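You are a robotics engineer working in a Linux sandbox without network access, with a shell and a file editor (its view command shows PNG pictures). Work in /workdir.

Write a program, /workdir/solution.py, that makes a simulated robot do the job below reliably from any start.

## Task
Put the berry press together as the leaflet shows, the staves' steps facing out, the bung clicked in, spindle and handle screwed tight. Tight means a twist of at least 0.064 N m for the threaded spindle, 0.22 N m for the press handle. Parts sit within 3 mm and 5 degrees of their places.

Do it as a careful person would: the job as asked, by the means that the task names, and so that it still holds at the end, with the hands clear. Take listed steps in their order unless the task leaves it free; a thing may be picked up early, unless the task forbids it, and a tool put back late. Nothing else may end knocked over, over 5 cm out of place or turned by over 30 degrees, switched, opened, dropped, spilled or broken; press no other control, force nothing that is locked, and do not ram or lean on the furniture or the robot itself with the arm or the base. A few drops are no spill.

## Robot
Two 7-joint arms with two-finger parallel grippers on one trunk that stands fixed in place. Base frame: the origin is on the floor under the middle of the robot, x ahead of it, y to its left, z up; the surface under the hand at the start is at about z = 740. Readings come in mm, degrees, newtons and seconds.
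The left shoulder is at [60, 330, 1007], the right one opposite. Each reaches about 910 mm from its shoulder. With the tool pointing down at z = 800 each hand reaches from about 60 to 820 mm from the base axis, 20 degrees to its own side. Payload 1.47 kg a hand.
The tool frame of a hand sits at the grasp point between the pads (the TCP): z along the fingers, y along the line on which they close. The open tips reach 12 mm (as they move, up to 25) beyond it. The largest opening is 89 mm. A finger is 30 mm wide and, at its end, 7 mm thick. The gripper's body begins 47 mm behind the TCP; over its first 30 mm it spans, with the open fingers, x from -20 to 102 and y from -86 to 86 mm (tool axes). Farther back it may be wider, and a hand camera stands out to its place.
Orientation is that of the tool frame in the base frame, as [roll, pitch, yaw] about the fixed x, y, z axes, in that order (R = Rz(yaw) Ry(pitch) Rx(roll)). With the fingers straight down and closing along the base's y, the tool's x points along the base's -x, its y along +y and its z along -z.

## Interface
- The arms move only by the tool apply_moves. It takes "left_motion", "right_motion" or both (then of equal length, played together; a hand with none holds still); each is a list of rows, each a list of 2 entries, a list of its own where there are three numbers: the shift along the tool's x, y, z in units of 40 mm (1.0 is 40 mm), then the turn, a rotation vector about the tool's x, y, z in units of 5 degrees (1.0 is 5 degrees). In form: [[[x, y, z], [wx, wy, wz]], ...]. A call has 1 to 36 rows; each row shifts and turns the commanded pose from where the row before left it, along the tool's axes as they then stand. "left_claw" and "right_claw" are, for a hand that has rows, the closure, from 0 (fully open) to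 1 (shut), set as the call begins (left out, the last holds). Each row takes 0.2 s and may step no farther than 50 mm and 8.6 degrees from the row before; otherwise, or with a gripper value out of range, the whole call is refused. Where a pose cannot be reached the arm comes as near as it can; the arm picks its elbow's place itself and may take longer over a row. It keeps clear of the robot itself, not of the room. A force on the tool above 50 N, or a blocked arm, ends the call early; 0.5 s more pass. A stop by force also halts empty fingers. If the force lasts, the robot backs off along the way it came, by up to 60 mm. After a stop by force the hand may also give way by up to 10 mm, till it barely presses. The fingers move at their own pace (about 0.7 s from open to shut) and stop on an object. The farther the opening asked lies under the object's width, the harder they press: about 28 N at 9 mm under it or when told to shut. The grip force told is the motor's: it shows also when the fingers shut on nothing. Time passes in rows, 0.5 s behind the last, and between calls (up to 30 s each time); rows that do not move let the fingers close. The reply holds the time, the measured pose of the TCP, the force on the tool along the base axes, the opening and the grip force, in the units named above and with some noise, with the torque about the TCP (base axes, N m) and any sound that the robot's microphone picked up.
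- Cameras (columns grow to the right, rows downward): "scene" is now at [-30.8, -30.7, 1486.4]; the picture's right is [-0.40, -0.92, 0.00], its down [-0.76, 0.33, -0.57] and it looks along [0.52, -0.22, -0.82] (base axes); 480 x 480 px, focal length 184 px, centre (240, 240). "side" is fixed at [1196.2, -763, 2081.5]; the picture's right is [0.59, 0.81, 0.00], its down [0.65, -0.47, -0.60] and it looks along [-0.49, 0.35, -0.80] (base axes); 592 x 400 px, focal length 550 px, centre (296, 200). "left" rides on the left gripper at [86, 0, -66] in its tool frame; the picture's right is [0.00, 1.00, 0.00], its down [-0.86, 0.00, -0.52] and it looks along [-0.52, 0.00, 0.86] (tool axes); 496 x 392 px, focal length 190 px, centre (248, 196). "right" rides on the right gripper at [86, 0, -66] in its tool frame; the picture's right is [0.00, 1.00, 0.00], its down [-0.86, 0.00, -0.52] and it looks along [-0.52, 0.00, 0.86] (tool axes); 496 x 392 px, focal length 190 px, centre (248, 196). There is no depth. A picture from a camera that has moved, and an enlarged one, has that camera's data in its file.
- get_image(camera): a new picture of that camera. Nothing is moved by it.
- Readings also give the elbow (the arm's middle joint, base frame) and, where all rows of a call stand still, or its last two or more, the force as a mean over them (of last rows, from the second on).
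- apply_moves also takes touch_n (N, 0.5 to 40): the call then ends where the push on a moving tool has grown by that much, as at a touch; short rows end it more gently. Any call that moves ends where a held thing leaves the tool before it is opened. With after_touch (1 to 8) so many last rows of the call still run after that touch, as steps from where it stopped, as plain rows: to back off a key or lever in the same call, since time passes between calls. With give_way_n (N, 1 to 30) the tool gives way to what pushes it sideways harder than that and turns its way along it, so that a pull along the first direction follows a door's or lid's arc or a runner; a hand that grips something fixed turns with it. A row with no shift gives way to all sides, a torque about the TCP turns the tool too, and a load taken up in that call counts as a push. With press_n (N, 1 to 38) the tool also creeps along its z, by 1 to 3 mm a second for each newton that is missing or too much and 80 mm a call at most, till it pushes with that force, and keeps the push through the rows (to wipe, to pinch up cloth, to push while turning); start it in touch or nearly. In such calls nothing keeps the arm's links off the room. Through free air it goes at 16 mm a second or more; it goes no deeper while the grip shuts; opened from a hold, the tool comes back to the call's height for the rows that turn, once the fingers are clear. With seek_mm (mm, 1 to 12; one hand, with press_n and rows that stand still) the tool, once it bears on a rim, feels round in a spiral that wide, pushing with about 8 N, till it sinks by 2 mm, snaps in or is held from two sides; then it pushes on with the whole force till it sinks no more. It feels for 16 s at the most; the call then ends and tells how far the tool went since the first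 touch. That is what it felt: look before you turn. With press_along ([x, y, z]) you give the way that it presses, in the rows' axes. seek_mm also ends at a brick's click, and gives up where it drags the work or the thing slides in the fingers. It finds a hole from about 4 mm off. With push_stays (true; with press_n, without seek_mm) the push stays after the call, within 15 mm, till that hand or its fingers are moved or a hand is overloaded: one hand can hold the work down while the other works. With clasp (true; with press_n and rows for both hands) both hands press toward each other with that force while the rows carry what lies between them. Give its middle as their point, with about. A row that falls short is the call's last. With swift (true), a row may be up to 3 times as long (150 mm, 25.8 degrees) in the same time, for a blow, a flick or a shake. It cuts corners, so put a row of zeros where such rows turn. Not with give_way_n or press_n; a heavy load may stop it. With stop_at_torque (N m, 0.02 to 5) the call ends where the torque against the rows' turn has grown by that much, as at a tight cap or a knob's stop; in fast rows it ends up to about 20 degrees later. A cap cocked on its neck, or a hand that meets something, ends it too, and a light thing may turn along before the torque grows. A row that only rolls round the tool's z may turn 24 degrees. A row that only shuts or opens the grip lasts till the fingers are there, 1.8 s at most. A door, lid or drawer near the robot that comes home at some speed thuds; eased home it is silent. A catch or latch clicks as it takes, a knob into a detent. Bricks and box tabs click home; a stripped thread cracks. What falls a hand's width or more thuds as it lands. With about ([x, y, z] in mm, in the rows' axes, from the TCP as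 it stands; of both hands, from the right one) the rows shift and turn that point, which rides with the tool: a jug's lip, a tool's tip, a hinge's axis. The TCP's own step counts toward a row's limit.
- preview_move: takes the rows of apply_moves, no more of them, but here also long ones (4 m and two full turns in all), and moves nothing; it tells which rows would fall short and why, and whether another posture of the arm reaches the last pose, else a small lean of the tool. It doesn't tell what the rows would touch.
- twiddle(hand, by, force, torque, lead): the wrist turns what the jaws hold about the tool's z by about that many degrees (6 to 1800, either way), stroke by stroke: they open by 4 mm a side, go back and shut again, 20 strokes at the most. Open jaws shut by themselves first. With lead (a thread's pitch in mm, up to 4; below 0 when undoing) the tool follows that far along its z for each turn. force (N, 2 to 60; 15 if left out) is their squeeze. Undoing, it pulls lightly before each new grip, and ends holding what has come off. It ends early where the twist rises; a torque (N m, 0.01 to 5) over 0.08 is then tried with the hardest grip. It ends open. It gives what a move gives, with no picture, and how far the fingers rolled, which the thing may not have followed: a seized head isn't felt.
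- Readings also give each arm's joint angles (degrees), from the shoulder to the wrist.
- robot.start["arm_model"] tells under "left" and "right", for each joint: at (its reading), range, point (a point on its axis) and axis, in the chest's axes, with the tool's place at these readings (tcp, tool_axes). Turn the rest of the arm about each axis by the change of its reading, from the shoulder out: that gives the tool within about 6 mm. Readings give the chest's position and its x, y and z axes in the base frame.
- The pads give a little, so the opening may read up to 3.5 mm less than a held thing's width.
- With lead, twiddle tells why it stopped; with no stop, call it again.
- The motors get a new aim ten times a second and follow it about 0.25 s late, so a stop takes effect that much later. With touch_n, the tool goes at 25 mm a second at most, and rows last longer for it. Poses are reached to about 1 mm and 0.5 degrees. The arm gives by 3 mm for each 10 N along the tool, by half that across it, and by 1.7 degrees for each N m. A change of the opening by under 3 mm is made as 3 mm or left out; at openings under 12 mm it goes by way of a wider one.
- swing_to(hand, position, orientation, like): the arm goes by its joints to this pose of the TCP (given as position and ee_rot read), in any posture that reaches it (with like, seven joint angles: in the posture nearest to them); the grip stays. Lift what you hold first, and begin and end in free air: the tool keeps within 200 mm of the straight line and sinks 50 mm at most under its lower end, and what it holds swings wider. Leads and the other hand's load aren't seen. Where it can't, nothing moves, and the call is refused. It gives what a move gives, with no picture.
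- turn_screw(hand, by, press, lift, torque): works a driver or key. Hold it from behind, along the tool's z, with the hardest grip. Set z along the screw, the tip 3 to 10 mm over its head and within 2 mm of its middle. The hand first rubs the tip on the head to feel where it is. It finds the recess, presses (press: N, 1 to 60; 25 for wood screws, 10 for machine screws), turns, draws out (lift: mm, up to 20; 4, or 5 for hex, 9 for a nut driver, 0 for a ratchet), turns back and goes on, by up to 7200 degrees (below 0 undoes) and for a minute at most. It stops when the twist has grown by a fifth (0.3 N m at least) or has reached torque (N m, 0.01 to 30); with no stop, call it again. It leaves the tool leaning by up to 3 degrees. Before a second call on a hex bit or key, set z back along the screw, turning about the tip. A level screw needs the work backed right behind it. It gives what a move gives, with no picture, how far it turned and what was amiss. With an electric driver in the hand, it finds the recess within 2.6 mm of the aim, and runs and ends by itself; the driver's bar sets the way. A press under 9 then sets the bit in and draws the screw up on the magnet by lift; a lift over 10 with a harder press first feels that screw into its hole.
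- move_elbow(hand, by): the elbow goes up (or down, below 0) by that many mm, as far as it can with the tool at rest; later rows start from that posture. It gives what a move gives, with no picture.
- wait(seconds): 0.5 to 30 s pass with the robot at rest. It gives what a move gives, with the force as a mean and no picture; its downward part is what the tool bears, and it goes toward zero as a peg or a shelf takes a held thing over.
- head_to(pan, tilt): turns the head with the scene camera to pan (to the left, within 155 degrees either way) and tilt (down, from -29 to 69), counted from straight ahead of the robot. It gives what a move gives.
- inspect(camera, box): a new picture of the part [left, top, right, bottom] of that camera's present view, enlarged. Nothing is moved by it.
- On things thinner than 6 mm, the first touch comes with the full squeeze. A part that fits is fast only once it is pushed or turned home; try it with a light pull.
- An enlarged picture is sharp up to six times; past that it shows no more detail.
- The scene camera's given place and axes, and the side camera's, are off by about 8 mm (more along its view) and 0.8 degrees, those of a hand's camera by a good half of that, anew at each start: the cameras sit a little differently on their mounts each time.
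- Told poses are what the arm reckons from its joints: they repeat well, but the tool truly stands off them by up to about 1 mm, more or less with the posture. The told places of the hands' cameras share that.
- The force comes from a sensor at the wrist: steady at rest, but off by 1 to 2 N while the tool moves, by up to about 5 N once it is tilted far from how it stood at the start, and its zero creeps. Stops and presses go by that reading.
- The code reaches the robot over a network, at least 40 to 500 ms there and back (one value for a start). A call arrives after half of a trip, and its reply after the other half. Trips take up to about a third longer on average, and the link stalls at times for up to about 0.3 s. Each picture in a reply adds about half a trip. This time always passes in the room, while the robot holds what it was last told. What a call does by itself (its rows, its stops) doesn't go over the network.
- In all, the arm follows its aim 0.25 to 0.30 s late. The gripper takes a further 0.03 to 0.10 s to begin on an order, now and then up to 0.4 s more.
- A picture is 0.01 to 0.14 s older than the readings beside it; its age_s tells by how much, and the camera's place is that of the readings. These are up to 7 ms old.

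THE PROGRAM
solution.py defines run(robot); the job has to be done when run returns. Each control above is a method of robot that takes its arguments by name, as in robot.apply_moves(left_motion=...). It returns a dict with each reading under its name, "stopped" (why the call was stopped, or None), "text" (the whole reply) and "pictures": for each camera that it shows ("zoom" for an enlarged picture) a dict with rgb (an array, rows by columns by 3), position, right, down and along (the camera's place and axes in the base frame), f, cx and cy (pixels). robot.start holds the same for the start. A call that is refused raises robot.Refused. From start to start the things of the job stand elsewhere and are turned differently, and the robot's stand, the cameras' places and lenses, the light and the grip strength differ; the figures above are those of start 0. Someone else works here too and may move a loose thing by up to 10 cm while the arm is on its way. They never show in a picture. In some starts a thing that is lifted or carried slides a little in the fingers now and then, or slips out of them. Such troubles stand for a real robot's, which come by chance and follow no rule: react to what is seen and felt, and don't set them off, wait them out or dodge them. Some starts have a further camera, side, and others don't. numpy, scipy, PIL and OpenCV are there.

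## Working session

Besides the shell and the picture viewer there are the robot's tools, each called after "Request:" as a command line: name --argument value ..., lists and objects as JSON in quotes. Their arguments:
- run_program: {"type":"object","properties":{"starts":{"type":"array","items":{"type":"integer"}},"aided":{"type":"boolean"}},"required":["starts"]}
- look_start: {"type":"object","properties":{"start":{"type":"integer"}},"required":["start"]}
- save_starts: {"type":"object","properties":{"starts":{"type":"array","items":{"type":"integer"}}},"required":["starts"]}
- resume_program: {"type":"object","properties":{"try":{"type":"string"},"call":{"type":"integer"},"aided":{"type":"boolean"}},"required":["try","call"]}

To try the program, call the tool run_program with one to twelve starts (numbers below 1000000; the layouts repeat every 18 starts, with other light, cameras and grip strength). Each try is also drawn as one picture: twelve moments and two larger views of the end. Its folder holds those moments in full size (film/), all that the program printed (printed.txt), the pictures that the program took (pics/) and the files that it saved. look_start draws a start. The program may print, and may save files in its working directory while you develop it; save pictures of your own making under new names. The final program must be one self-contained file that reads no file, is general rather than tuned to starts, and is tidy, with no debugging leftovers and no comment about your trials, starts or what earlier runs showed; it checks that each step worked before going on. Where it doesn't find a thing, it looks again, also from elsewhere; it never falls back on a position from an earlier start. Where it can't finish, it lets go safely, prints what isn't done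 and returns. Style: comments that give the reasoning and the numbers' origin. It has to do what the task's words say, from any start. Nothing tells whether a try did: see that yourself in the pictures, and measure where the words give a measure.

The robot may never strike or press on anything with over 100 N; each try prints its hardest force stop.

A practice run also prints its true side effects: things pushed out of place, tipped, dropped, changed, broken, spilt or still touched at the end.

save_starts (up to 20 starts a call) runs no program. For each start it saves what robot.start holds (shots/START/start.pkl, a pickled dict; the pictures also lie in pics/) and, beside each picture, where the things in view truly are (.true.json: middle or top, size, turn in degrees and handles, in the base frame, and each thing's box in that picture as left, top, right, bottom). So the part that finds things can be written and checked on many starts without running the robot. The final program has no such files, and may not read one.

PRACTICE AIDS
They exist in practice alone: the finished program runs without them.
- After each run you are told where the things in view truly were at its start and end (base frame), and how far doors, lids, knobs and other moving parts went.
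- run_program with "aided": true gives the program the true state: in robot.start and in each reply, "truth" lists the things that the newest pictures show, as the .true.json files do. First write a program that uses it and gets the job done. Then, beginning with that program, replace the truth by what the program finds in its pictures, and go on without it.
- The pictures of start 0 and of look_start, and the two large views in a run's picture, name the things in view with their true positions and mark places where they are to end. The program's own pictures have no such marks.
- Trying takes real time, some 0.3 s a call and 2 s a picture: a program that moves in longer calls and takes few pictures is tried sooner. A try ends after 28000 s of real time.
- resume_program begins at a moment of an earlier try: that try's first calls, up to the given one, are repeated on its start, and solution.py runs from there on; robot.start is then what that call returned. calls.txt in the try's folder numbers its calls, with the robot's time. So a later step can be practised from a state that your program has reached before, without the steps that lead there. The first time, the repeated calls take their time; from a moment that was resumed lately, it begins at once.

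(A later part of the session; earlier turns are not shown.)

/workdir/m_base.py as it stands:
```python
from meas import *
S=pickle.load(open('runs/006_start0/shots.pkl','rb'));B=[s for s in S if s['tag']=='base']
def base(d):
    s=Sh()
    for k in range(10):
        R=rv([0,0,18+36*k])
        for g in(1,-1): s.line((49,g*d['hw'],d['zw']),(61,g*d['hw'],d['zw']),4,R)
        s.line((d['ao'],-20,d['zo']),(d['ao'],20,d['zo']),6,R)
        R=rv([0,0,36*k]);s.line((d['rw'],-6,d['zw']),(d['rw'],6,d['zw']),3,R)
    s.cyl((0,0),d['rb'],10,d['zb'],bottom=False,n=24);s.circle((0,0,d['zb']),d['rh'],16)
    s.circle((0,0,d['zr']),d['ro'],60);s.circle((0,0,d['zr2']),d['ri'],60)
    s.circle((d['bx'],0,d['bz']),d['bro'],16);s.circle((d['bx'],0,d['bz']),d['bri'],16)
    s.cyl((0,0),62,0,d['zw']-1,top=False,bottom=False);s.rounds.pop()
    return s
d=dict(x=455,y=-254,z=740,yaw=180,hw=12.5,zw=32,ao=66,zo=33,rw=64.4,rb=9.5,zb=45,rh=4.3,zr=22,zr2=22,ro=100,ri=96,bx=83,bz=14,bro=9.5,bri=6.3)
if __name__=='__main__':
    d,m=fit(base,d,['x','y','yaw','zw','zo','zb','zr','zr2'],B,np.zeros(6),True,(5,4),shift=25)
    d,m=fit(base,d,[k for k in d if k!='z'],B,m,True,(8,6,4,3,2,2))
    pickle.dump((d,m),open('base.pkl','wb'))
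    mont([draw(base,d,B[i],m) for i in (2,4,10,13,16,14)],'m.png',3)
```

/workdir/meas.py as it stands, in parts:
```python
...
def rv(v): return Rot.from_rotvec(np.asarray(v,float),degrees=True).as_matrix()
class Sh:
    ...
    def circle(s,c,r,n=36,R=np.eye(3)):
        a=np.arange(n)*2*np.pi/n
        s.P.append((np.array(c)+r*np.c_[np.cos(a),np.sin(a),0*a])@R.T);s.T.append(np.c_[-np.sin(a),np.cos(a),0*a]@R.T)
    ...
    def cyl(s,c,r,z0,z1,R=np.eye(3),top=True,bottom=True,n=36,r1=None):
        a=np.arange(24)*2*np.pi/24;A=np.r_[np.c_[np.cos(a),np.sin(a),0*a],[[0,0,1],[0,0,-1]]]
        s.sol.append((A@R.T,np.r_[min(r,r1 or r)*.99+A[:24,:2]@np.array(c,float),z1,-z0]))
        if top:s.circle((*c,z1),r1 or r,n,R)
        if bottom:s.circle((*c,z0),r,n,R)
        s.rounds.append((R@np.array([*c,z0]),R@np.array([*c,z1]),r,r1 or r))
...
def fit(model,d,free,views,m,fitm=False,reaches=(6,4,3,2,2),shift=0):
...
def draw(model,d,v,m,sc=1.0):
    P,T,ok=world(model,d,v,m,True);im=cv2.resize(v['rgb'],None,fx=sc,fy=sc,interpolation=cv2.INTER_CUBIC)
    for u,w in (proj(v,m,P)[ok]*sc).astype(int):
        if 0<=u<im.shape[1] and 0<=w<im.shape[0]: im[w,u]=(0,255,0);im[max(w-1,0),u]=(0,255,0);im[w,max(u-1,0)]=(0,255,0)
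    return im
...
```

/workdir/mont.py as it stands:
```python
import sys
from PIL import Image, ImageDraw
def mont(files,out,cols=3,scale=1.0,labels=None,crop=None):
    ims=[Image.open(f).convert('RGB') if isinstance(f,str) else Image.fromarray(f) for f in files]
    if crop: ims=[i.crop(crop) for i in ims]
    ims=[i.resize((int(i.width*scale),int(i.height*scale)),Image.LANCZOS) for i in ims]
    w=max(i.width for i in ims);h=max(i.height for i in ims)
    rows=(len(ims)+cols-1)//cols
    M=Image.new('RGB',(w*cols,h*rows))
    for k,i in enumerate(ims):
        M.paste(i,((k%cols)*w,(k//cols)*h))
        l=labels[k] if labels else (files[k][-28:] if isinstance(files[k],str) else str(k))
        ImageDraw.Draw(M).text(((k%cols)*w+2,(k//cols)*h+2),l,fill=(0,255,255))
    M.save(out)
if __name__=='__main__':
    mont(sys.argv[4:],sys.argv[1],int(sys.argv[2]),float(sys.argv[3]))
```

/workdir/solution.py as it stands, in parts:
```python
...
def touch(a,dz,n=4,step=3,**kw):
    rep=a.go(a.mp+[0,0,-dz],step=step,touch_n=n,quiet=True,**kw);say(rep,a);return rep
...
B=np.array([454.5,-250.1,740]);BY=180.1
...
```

View /workdir/m.png

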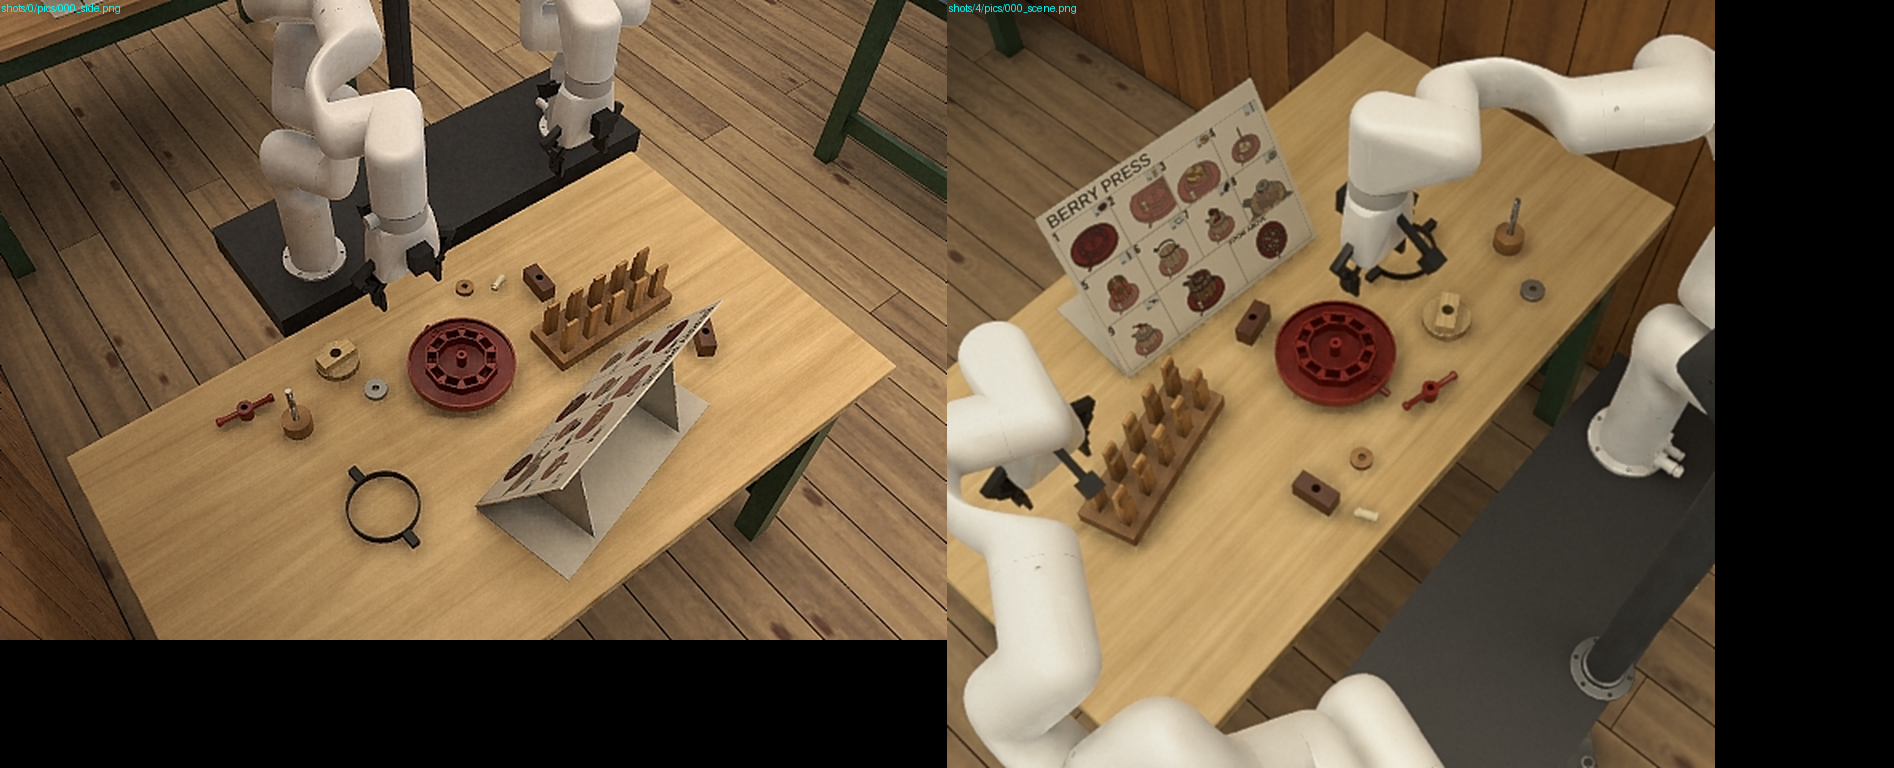

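```bash
cd /workdir && python3 - <<'E'
import pickle,numpy as np
from scipy.optimize import least_squares
def pr(c,P):
    q=np.asarray(P)-c['position'];z=q@c['along'];return np.array([c['cx']+c['f']*(q@c['right'])/z,c['cy']+c['f']*(q@c['down'])/z])
def ray(c,u,v,z):
    d=c['along']+c['right']*(u-c['cx'])/c['f']+c['down']*(v-c['cy'])/c['f']
    return c['position']+d*(z-c['position'][2])/d[2]
c=pickle.load(open('shots/4/start.pkl','rb'))['pictures']['scene']
obs=(np.array([(1128,376),(1315,240),(1250,78),(1035,218)])-[947,0])/1.6
def P(x):
    X,Y,a,w,d,h=x;u=np.array([np.cos(a),np.sin(a),0]);v=np.array([-u[1],u[0],0]);o=np.array([X,Y,742])
    return [o+w*v,o-w*v,o-w*v+d*u+[0,0,h],o+w*v+d*u+[0,0,h]]
o=least_squares(lambda x:np.concatenate([pr(c,p)-q for p,q in zip(P(x),obs)]),[700,-150,0,200,150,280]);print(o.x.round(2),o.fun.round(1),ray(c,(1057-947)/1.6,310/1.6,742))
c=pickle.load(open('shots/0/start.pkl','rb'))['pictures']['side']
for u,v in((476,508),(569,580),(710,403),(68,458),(635,152),(896,365)): print(ray(c,u/1.6,v/1.6,741).round())
E
```

```text
[ 7.6010e+02 -1.1931e+02 -8.0000e-02  2.1099e+02  1.4676e+02  2.7058e+02] [-0.2  0.9 -0.1 -0.8 -0.   0.7  0.2 -0.8] [968.45387444  76.18553319 742.        ]
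[ 692. -394.  741.]
[ 876. -348.  741.]
[773.  63. 741.]
[ 210. -905.  741.]
[206. 397. 741.]
[915. 399. 741.]
```

```bash
cd /workdir
mkdir -p src dev && cat > src/a_geometry.py <<'E'
"""Put the berry press together.

Every part has a small CAD-like model. The hand cameras find the parts by matching the
models' edges, a planner picks grips that are within reach and clear of the neighbours, and
each part is set in by touch. The right hand assembles. The left hand only passes on what
the right cannot reach, by way of a free spot on the table.

Lengths are in mm, angles in degrees, forces in N. A pose is a 4 x 4 matrix.
"""
import cv2
import numpy as np
from scipy.spatial import ConvexHull
from scipy.spatial.transform import Rotation

TABLE = 740.0                       # height of the table top, from the task


class Setback(Exception):
    """A step did not work; looking again and retrying may cure it."""


class Impasse(Exception):
    """The job cannot go on."""


# ------------------------------------------------------------------------------ geometry

def shift(x=0.0, y=0.0, z=0.0):
    pose = np.eye(4)
    pose[:3, 3] = x, y, z
    return pose


def turn(x=0.0, y=0.0, z=0.0):
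    """The pose turned by the rotation vector (x, y, z)."""
    pose = np.eye(4)
    pose[:3, :3] = Rotation.from_rotvec([x, y, z], degrees=True).as_matrix()
    return pose


def inverse(pose):
    return np.linalg.inv(pose)


def carry(pose, points):
    """Points given in the frame `pose`, expressed in its parent frame."""
    return np.asarray(points, float) @ pose[:3, :3].T + pose[:3, 3]


def rotation_vector(pose):
    return Rotation.from_matrix(pose[:3, :3]).as_rotvec(degrees=True)


def gap(a, b):
    """Distance and angle between two poses."""
    step = inverse(a) @ b
    return np.linalg.norm(step[:3, 3]), np.linalg.norm(rotation_vector(step))


def raised(pose, height):
    return shift(z=height) @ pose


def box_corners(low, high):
    return np.array([(x, y, z) for x in (low[0], high[0]) for y in (low[1], high[1])
                     for z in (low[2], high[2])], float)


STILL = np.eye(4)
DOWN = turn(y=180)                  # fingers down, camera on the robot's side


def tool_pose(position, yaw, tilt=0.0):
    """Fingers down, turned by `yaw`; a positive `tilt` lifts the camera's side."""
    return shift(*position) @ turn(z=yaw) @ DOWN @ turn(y=tilt)


class Shape:
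    """A model: sharp edges and cylinders to be seen, convex solids to hide and to touch."""

    def __init__(self, spacing=3.0):
        self.spacing = spacing
        self.points, self.tangents = np.zeros((0, 3)), np.zeros((0, 3))
        self.cylinders = []         # their outline depends on where the eye is
        self.solids = []            # (corners, planes) of what blocks the view
        self.skin = np.zeros((0, 3))

    def _edge(self, points, tangents, at):
        self.points = np.vstack([self.points, carry(at, points)])
        self.tangents = np.vstack([self.tangents, tangents @ at[:3, :3].T])

    def line(self, start, end, at=STILL):
        start, span = np.array(start, float), np.subtract(end, start)
        length = np.linalg.norm(span)
        count = max(1, int(length / self.spacing))
        along = np.arange(1, count + 1)[:, None] / (count + 1)
        self._edge(start + along * span, np.tile(span / length, (count, 1)), at)

    def ring(self, radius, z, at=STILL):
        angles = np.linspace(0, 2 * np.pi, int(np.clip(2.5 * radius, 20, 72)), endpoint=False)
        c, s = np.cos(angles), np.sin(angles)
        self._edge(np.c_[radius * c, radius * s, z + 0 * c], np.c_[-s, c, 0 * c], at)

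    def solid(self, corners, at=STILL, hides=True):
        corners = carry(at, corners)
        hull = ConvexHull(corners)
        if hides:
            self.solids.append((corners, np.unique(hull.equations.round(3), axis=0)))
        # Points about 4 mm apart: no part of the gripper is thin enough to slip between.
        points = [corners]
        for a, b, c in corners[hull.simplices]:
            count = int(max(np.linalg.norm(v) for v in (b - a, c - a, c - b)) / 4) + 1
            i, j = np.nonzero(np.add.outer(np.arange(count + 1), np.arange(count + 1)) <= count)
            points.append(a + np.outer(i / count, b - a) + np.outer(j / count, c - a))
        points = np.vstack([self.skin] + points)
        self.skin = points[np.unique(np.round(points / 3.5), axis=0, return_index=True)[1]]

    def box(self, low, high, at=STILL):
        corners = box_corners(low, high)
        self.solid(corners, at)
        for i in range(8):
            for bit in (1, 2, 4):
                if not i & bit:
                    self.line(corners[i], corners[i | bit], at)

    def disc(self, radius, bottom, top, at=STILL, hides=True):
        """A round solid with no edges of its own."""
        angles = np.linspace(0, 2 * np.pi, 24, endpoint=False)
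        self.solid([(radius * np.cos(a), radius * np.sin(a), z)
                    for a in angles for z in (bottom, top)], at, hides)

    def wall(self, inner, outer, bottom, top, hides=True):
        """A ring-shaped solid, made of 24 straight pieces."""
        half = inner * np.tan(np.pi / 24)
        for k in range(24):
            self.solid(box_corners((inner, -half, bottom), (outer, half, top)),
                       turn(z=15 * k), hides)

    def cylinder(self, radius, bottom, top, at=STILL, rims=True):
        self.disc(radius, bottom, top, at)
        self.cylinders.append((*carry(at, [(0, 0, bottom), (0, 0, top)]), radius))
        if rims:
            self.ring(radius, bottom, at)
            self.ring(radius, top, at)

    def edges(self, eye):
        """Edge points and their directions, with the cylinders' outlines as seen from `eye`."""
        points, tangents = [self.points], [self.tangents]
        for start, end, radius in self.cylinders:
            length = np.linalg.norm(end - start)
            axis = (end - start) / length
            toward = eye - start - axis * ((eye - start) @ axis)
            distance = np.linalg.norm(toward)
            if distance < 1.5 * radius:
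                continue
            toward, cosine = toward / distance, radius / distance
            aside = np.cross(axis, toward) * np.sqrt(1 - cosine ** 2)
            count = max(2, int(length / self.spacing))
            spine = start + np.arange(1, count + 1)[:, None] / (count + 1) * (end - start)
            for sign in (1, -1):
                points.append(spine + radius * (cosine * toward + sign * aside))
                tangents.append(np.tile(axis, (count, 1)))
        return np.vstack(points), np.vstack(tangents)

    def hides(self, points, eye):
        """For each point, whether one of the solids stands between it and the eye."""
        hidden = np.zeros(len(points), bool)
        for _, planes in self.solids:
            # The solid is shrunk by 0.3 mm, so that it does not hide its own edges.
            room = -planes[:, 3] - 0.3 - points @ planes[:, :3].T
            rate = (eye - points) @ planes[:, :3].T
            crossing = room / np.where(abs(rate) < 1e-9, 1e-9, rate)
            enters = np.where(rate < 0, crossing, 0).max(1)
            leaves = np.where(rate >= 0, crossing, 1).min(1)
            hidden |= np.maximum(enters, 0) < np.minimum(leaves, 1)
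        return hidden

E
cat > dev/dims.py <<'E'
import sys;sys.path.insert(0,'.')
from meas import *
from m_base import base,B
d,m=pickle.load(open('base.pkl','rb'))
S=[s for r in('018','019') for s in pickle.load(open(f'runs/{r}_start0/shots.pkl','rb'))]
print([(s['tag']) for s in S])
def base2(d):
    s=base(d);s.cyl((-d['sz'],0),d['sr'],99,d['sl'],rv([0,90,0]),bottom=False,n=16);return s
d.update(sz=12,sr=5.5,sl=113,bz=24,bx=81)
W=B+[S[1]]+S[-4:]
d,_=fit(base2,d,['sz','sr','sl'],W,m,False,(12,8,6,4,3))
d,_=fit(base2,d,['bx','bz','bro','bri'],B+[S[1]],m,False,(6,4,3,2))
d,_=fit(base2,d,['x','y','yaw','zr','zr2','ro','ri','zw','zo','ao','hw','rw','zb','rb','rh'],W,m,False,(4,3,2))
out=[draw(base2,d,v,m) for v in(S[1],S[-1],B[2])]
S=[s for s in pickle.load(open('runs/017_start0/shots.pkl','rb'))]
def bung(d):
    s=Sh();s.cyl((0,0),d['rp'],0,5,top=False);s.cyl((0,0),d['rf'],d['f0'],d['f1'],top=False);s.cyl((0,0),d['rw'],13,28,top=False,bottom=False)
    s.cyl((0,0),d['rk'],d['k0'],d['k1'],top=False,bottom=False);s.circle((0,0,d['H']),d['rt'],24);return s
e=dict(x=339.5,y=-90,z=740,yaw=0,rp=5.75,rf=8.5,f0=5.5,f1=8.5,rw=6.95,rk=8.5,k0=33,k1=36,H=37,rt=7.5)
W=S[4:8]
e,_=fit(bung,e,['x','y'],W,m,False,(10,8),shift=15)
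e,_=fit(bung,e,['x','y','rf','f0','rw','rk','H','rt'],W,m,False,(8,6,4,3))
out+=[draw(bung,e,v,m) for v in W[:3]]
mont(out,'m.png',3)
E
python3 dev/dims.py
```

```text
['held', 'held', 'held', 'held', 'held', 'held', 'before', 'before', 'after', 'after']
{'sz': 9.0, 'sr': 5.73, 'sl': 112.92} m [ 4.63  2.24 -3.36  0.18  0.22 -0.64] med 0.3 6048
{'bx': 81.2, 'bz': 23.44, 'bro': 8.23, 'bri': 7.54} m [ 4.63  2.24 -3.36  0.18  0.22 -0.64] med 0.28 5671
{'x': 454.49, 'y': -250.09, 'yaw': 180.1, 'zr': 30.1, 'zr2': 30.77, 'ro': 98.65, 'ri': 94.47, 'zw': 40.05, 'zo': 42.01, 'ao': 65.31, 'hw': 12.29, 'rw': 62.95, 'zb': 50.12, 'rb': 9.0, 'rh': 3.99} m [ 4.63  2.24 -3.36  0.18  0.22 -0.64] med 0.29 5966
{'x': 339.2, 'y': -90.17} m [ 4.63  2.24 -3.36  0.18  0.22 -0.64] med 1.02 362
{'x': 339.18, 'y': -90.08, 'rf': 8.58, 'f0': 4.39, 'rw': 7.07, 'rk': 8.54, 'H': 36.22, 'rt': 8.19} m [ 4.63  2.24 -3.36  0.18  0.22 -0.64] med 0.58 341
```

View /workdir/m.png

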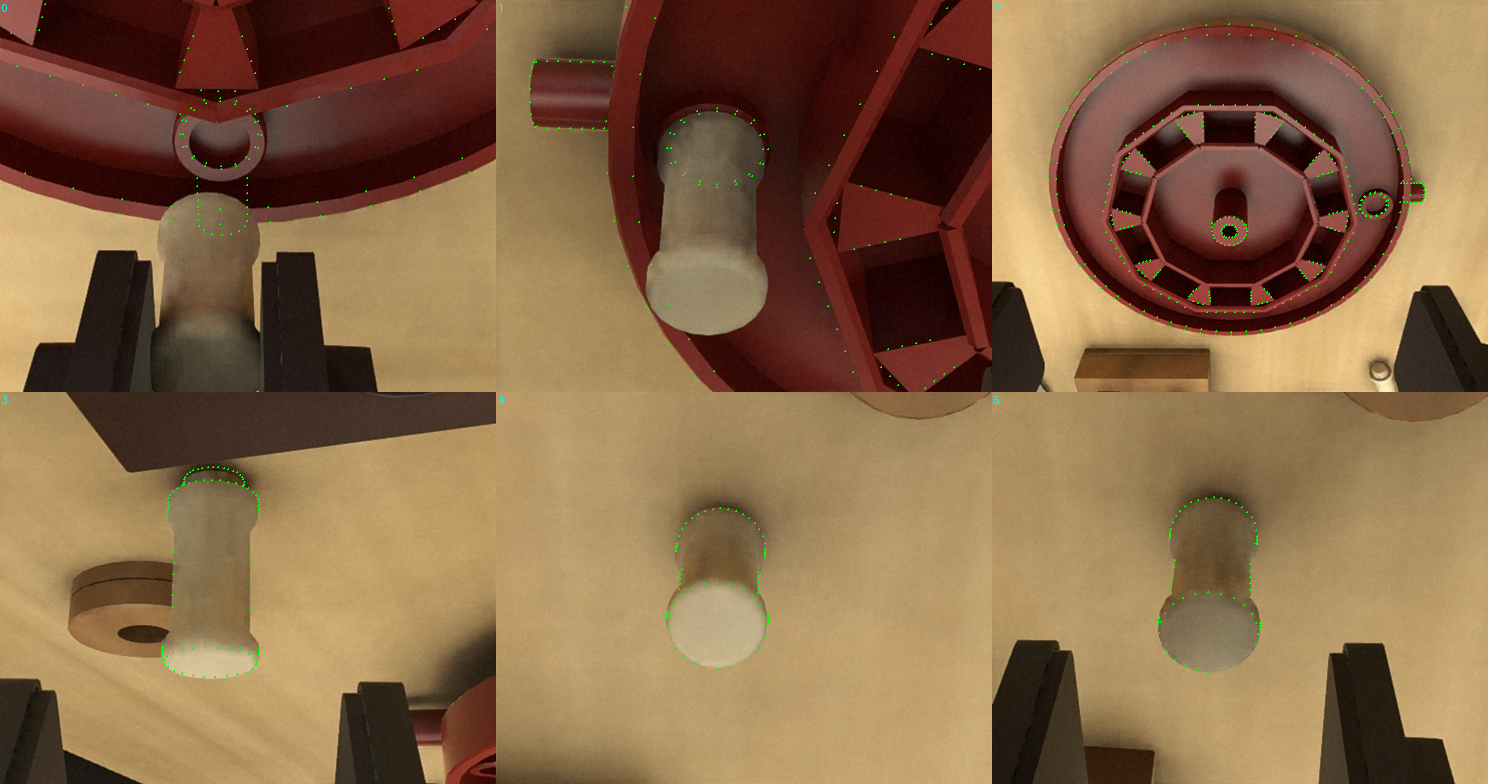

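```bash
cd /workdir && cat > dev/dims.py <<'E'
import sys;sys.path.insert(0,'.')
from meas import *
from m_base import base,B
d,m=pickle.load(open('base.pkl','rb'))
S=[s for r in('018','019') for s in pickle.load(open(f'runs/{r}_start0/shots.pkl','rb'))]
def seat(d):
    s=Sh();s.circle((d['bx'],0,d['bz']),d['bro'],24);s.circle((d['bx'],0,d['bz']),d['bri'],24);s.cyl((0,0),67,0,42,top=False,bottom=False);s.rounds.pop();return s
d.update(bz=24,bx=81.2,bro=9,bri=6.2)
d,_=fit(seat,d,['bx','bz','bro','bri'],B+[S[1]],m,False,(2,1.5,1.5))
def walls(d):
    s=Sh()
    for k in range(10):
        R=rv([0,0,18+36*k])
        for a,z,w in(('a1','z1',18),('a2','z1',11),('a3','z2',12),('a4','z2',12)): s.line((d[a],-w,d[z]),(d[a],w,d[z]),6,R)
    return s
d.update(a1=65.3,a2=62.6,z1=42,a3=45.8,a4=43.3,z2=42)
e,_=fit(walls,d,['a1','a2','a3','a4','z1','z2'],B,m,False,(2.5,2,1.5,1.5))
mont([draw(seat,d,S[1],m),draw(walls,e,B[2],m,2)[150:550,250:750],draw(walls,e,S[-1],m)],'m.png',3)
E
python3 dev/dims.py
```

```text
{'bx': 81.93, 'bz': 24.04, 'bro': 9.29, 'bri': 6.02} m [ 4.63  2.24 -3.36  0.18  0.22 -0.64] med 0.61 411
{'a1': 65.32, 'a2': 63.02, 'a3': 46.01, 'a4': 42.82, 'z1': 42.07, 'z2': 41.28} m [ 4.63  2.24 -3.36  0.18  0.22 -0.64] med 0.34 4153
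```

View /workdir/m.png

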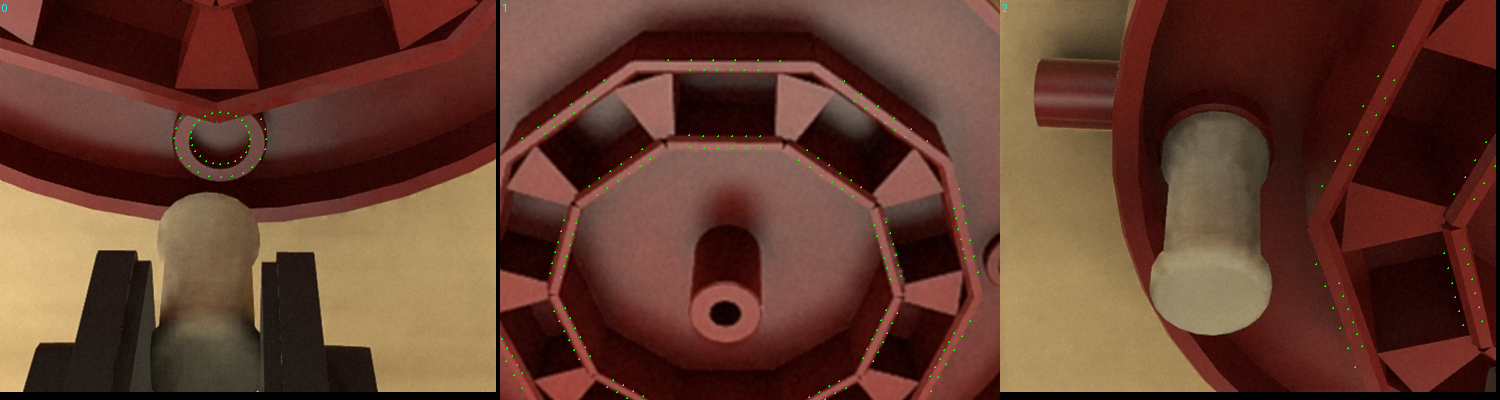

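```bash
cd /workdir && cat > dev/dims.py <<'E'
import sys;sys.path.insert(0,'.')
from meas import *
from m_base import base,B
import io,contextlib
d,m=pickle.load(open('base.pkl','rb'))
S=[s for r in('018','019') for s in pickle.load(open(f'runs/{r}_start0/shots.pkl','rb'))]
def seat(d):
    s=Sh();s.circle((d['bx'],d['by'],d['bz']),d['bro'],32);s.circle((d['bx'],d['by'],d['bz']),d['bri'],32);s.cyl((0,0),67,0,42,top=False,bottom=False);s.rounds.pop();return s
d.update(bz=24,bx=82,by=0,bro=9.3,bri=6.3)
obs=[]
for v in B+[S[1]]:
    with contextlib.redirect_stdout(io.StringIO()):
        dd,_=fit(base,d,['x','y','yaw'],[v],m,False,(4,3,2))
        e,_=fit(seat,dd,['bx','by'],[v],m,False,(3,2,1.5),shift=6)
    ray=np.array([372,-250,764])-v['position'];print(np.round([dd['x'],dd['y'],e['bx'],e['by'],ray[0]/ray[2],ray[1]/ray[2],v['f']/np.linalg.norm(ray)],2))
for v in S[-4:]: fit(base,d,['x','y','yaw'],[v],m,False,(4,3,2),shift=15)
E
python3 dev/dims.py
```

```text
[ 4.5432e+02 -2.5018e+02  8.2680e+01 -4.1000e-01 -1.5000e-01 -3.3000e-01
  2.0000e+00]
[ 4.5439e+02 -2.5021e+02  8.2760e+01 -8.0000e-02 -1.5000e-01 -3.3000e-01
  3.3700e+00]
[ 4.5448e+02 -2.5003e+02  8.2880e+01 -2.7000e-01  3.8000e-01 -6.4000e-01
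  1.7000e+00]
[ 4.5452e+02 -2.4996e+02  8.3160e+01 -2.3000e-01  3.8000e-01 -6.4000e-01
  2.8900e+00]
[ 4.5429e+02 -2.5003e+02  8.2920e+01  1.0000e-02  3.2000e-01 -2.0000e-02
  1.7200e+00]
[ 4.5430e+02 -2.4999e+02  8.3250e+01  0.0000e+00  3.2000e-01 -2.0000e-02
  2.9300e+00]
[ 4.5458e+02 -2.5017e+02  8.2760e+01 -3.2000e-01  9.1000e-01 -3.3000e-01
  1.5200e+00]
[ 4.5454e+02 -2.5008e+02  8.2900e+01 -2.9000e-01  9.1000e-01 -3.3000e-01
  2.5700e+00]
[ 4.5462e+02 -2.4982e+02  8.3040e+01  4.5000e-01  9.2000e-01  2.9000e-01
  1.5300e+00]
[ 4.5457e+02 -2.4989e+02  8.3070e+01  2.3000e-01  9.2000e-01  2.9000e-01
  2.5900e+00]
[ 4.5459e+02 -2.5013e+02  8.3110e+01  2.8000e-01  3.8000e-01  6.0000e-01
  1.7300e+00]
[ 4.5459e+02 -2.5011e+02  8.3380e+01  3.8000e-01  3.8000e-01  6.0000e-01
  2.9300e+00]
[ 4.5442e+02 -2.5029e+02  8.2960e+01  3.0000e-02  3.3000e-01 -0.0000e+00
  1.7200e+00]
[ 4.5442e+02 -2.5015e+02  8.3320e+01 -0.0000e+00  3.3000e-01 -0.0000e+00
  2.9100e+00]
[ 4.5437e+02 -2.5005e+02  8.2610e+01  1.2000e-01 -9.0000e-02  3.7000e-01
  1.9700e+00]
[ 4.544e+02 -2.501e+02  8.291e+01  1.600e-01 -9.000e-02  3.700e-01
  3.340e+00]
[ 454.42 -250.44   83.28    0.8     0.5     1.5     1.75]
[ 454.48 -250.56   81.9    -1.52    0.5     1.5     2.96]
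[ 4.5466e+02 -2.4986e+02  8.2930e+01 -2.3000e-01  6.0000e-01  0.0000e+00
  5.0500e+00]
{'x': 455.52, 'y': -249.7, 'yaw': 180.33} m [ 4.63  2.24 -3.36  0.18  0.22 -0.64] med 0.5 65
{'x': 454.77, 'y': -250.33, 'yaw': 179.86} m [ 4.63  2.24 -3.36  0.18  0.22 -0.64] med 0.69 68
{'x': 455.35, 'y': -249.84, 'yaw': 180.03} m [ 4.63  2.24 -3.36  0.18  0.22 -0.64] med 0.35 66
{'x': 455.01, 'y': -250.16, 'yaw': 180.04} m [ 4.63  2.24 -3.36  0.18  0.22 -0.64] med 0.66 74
```

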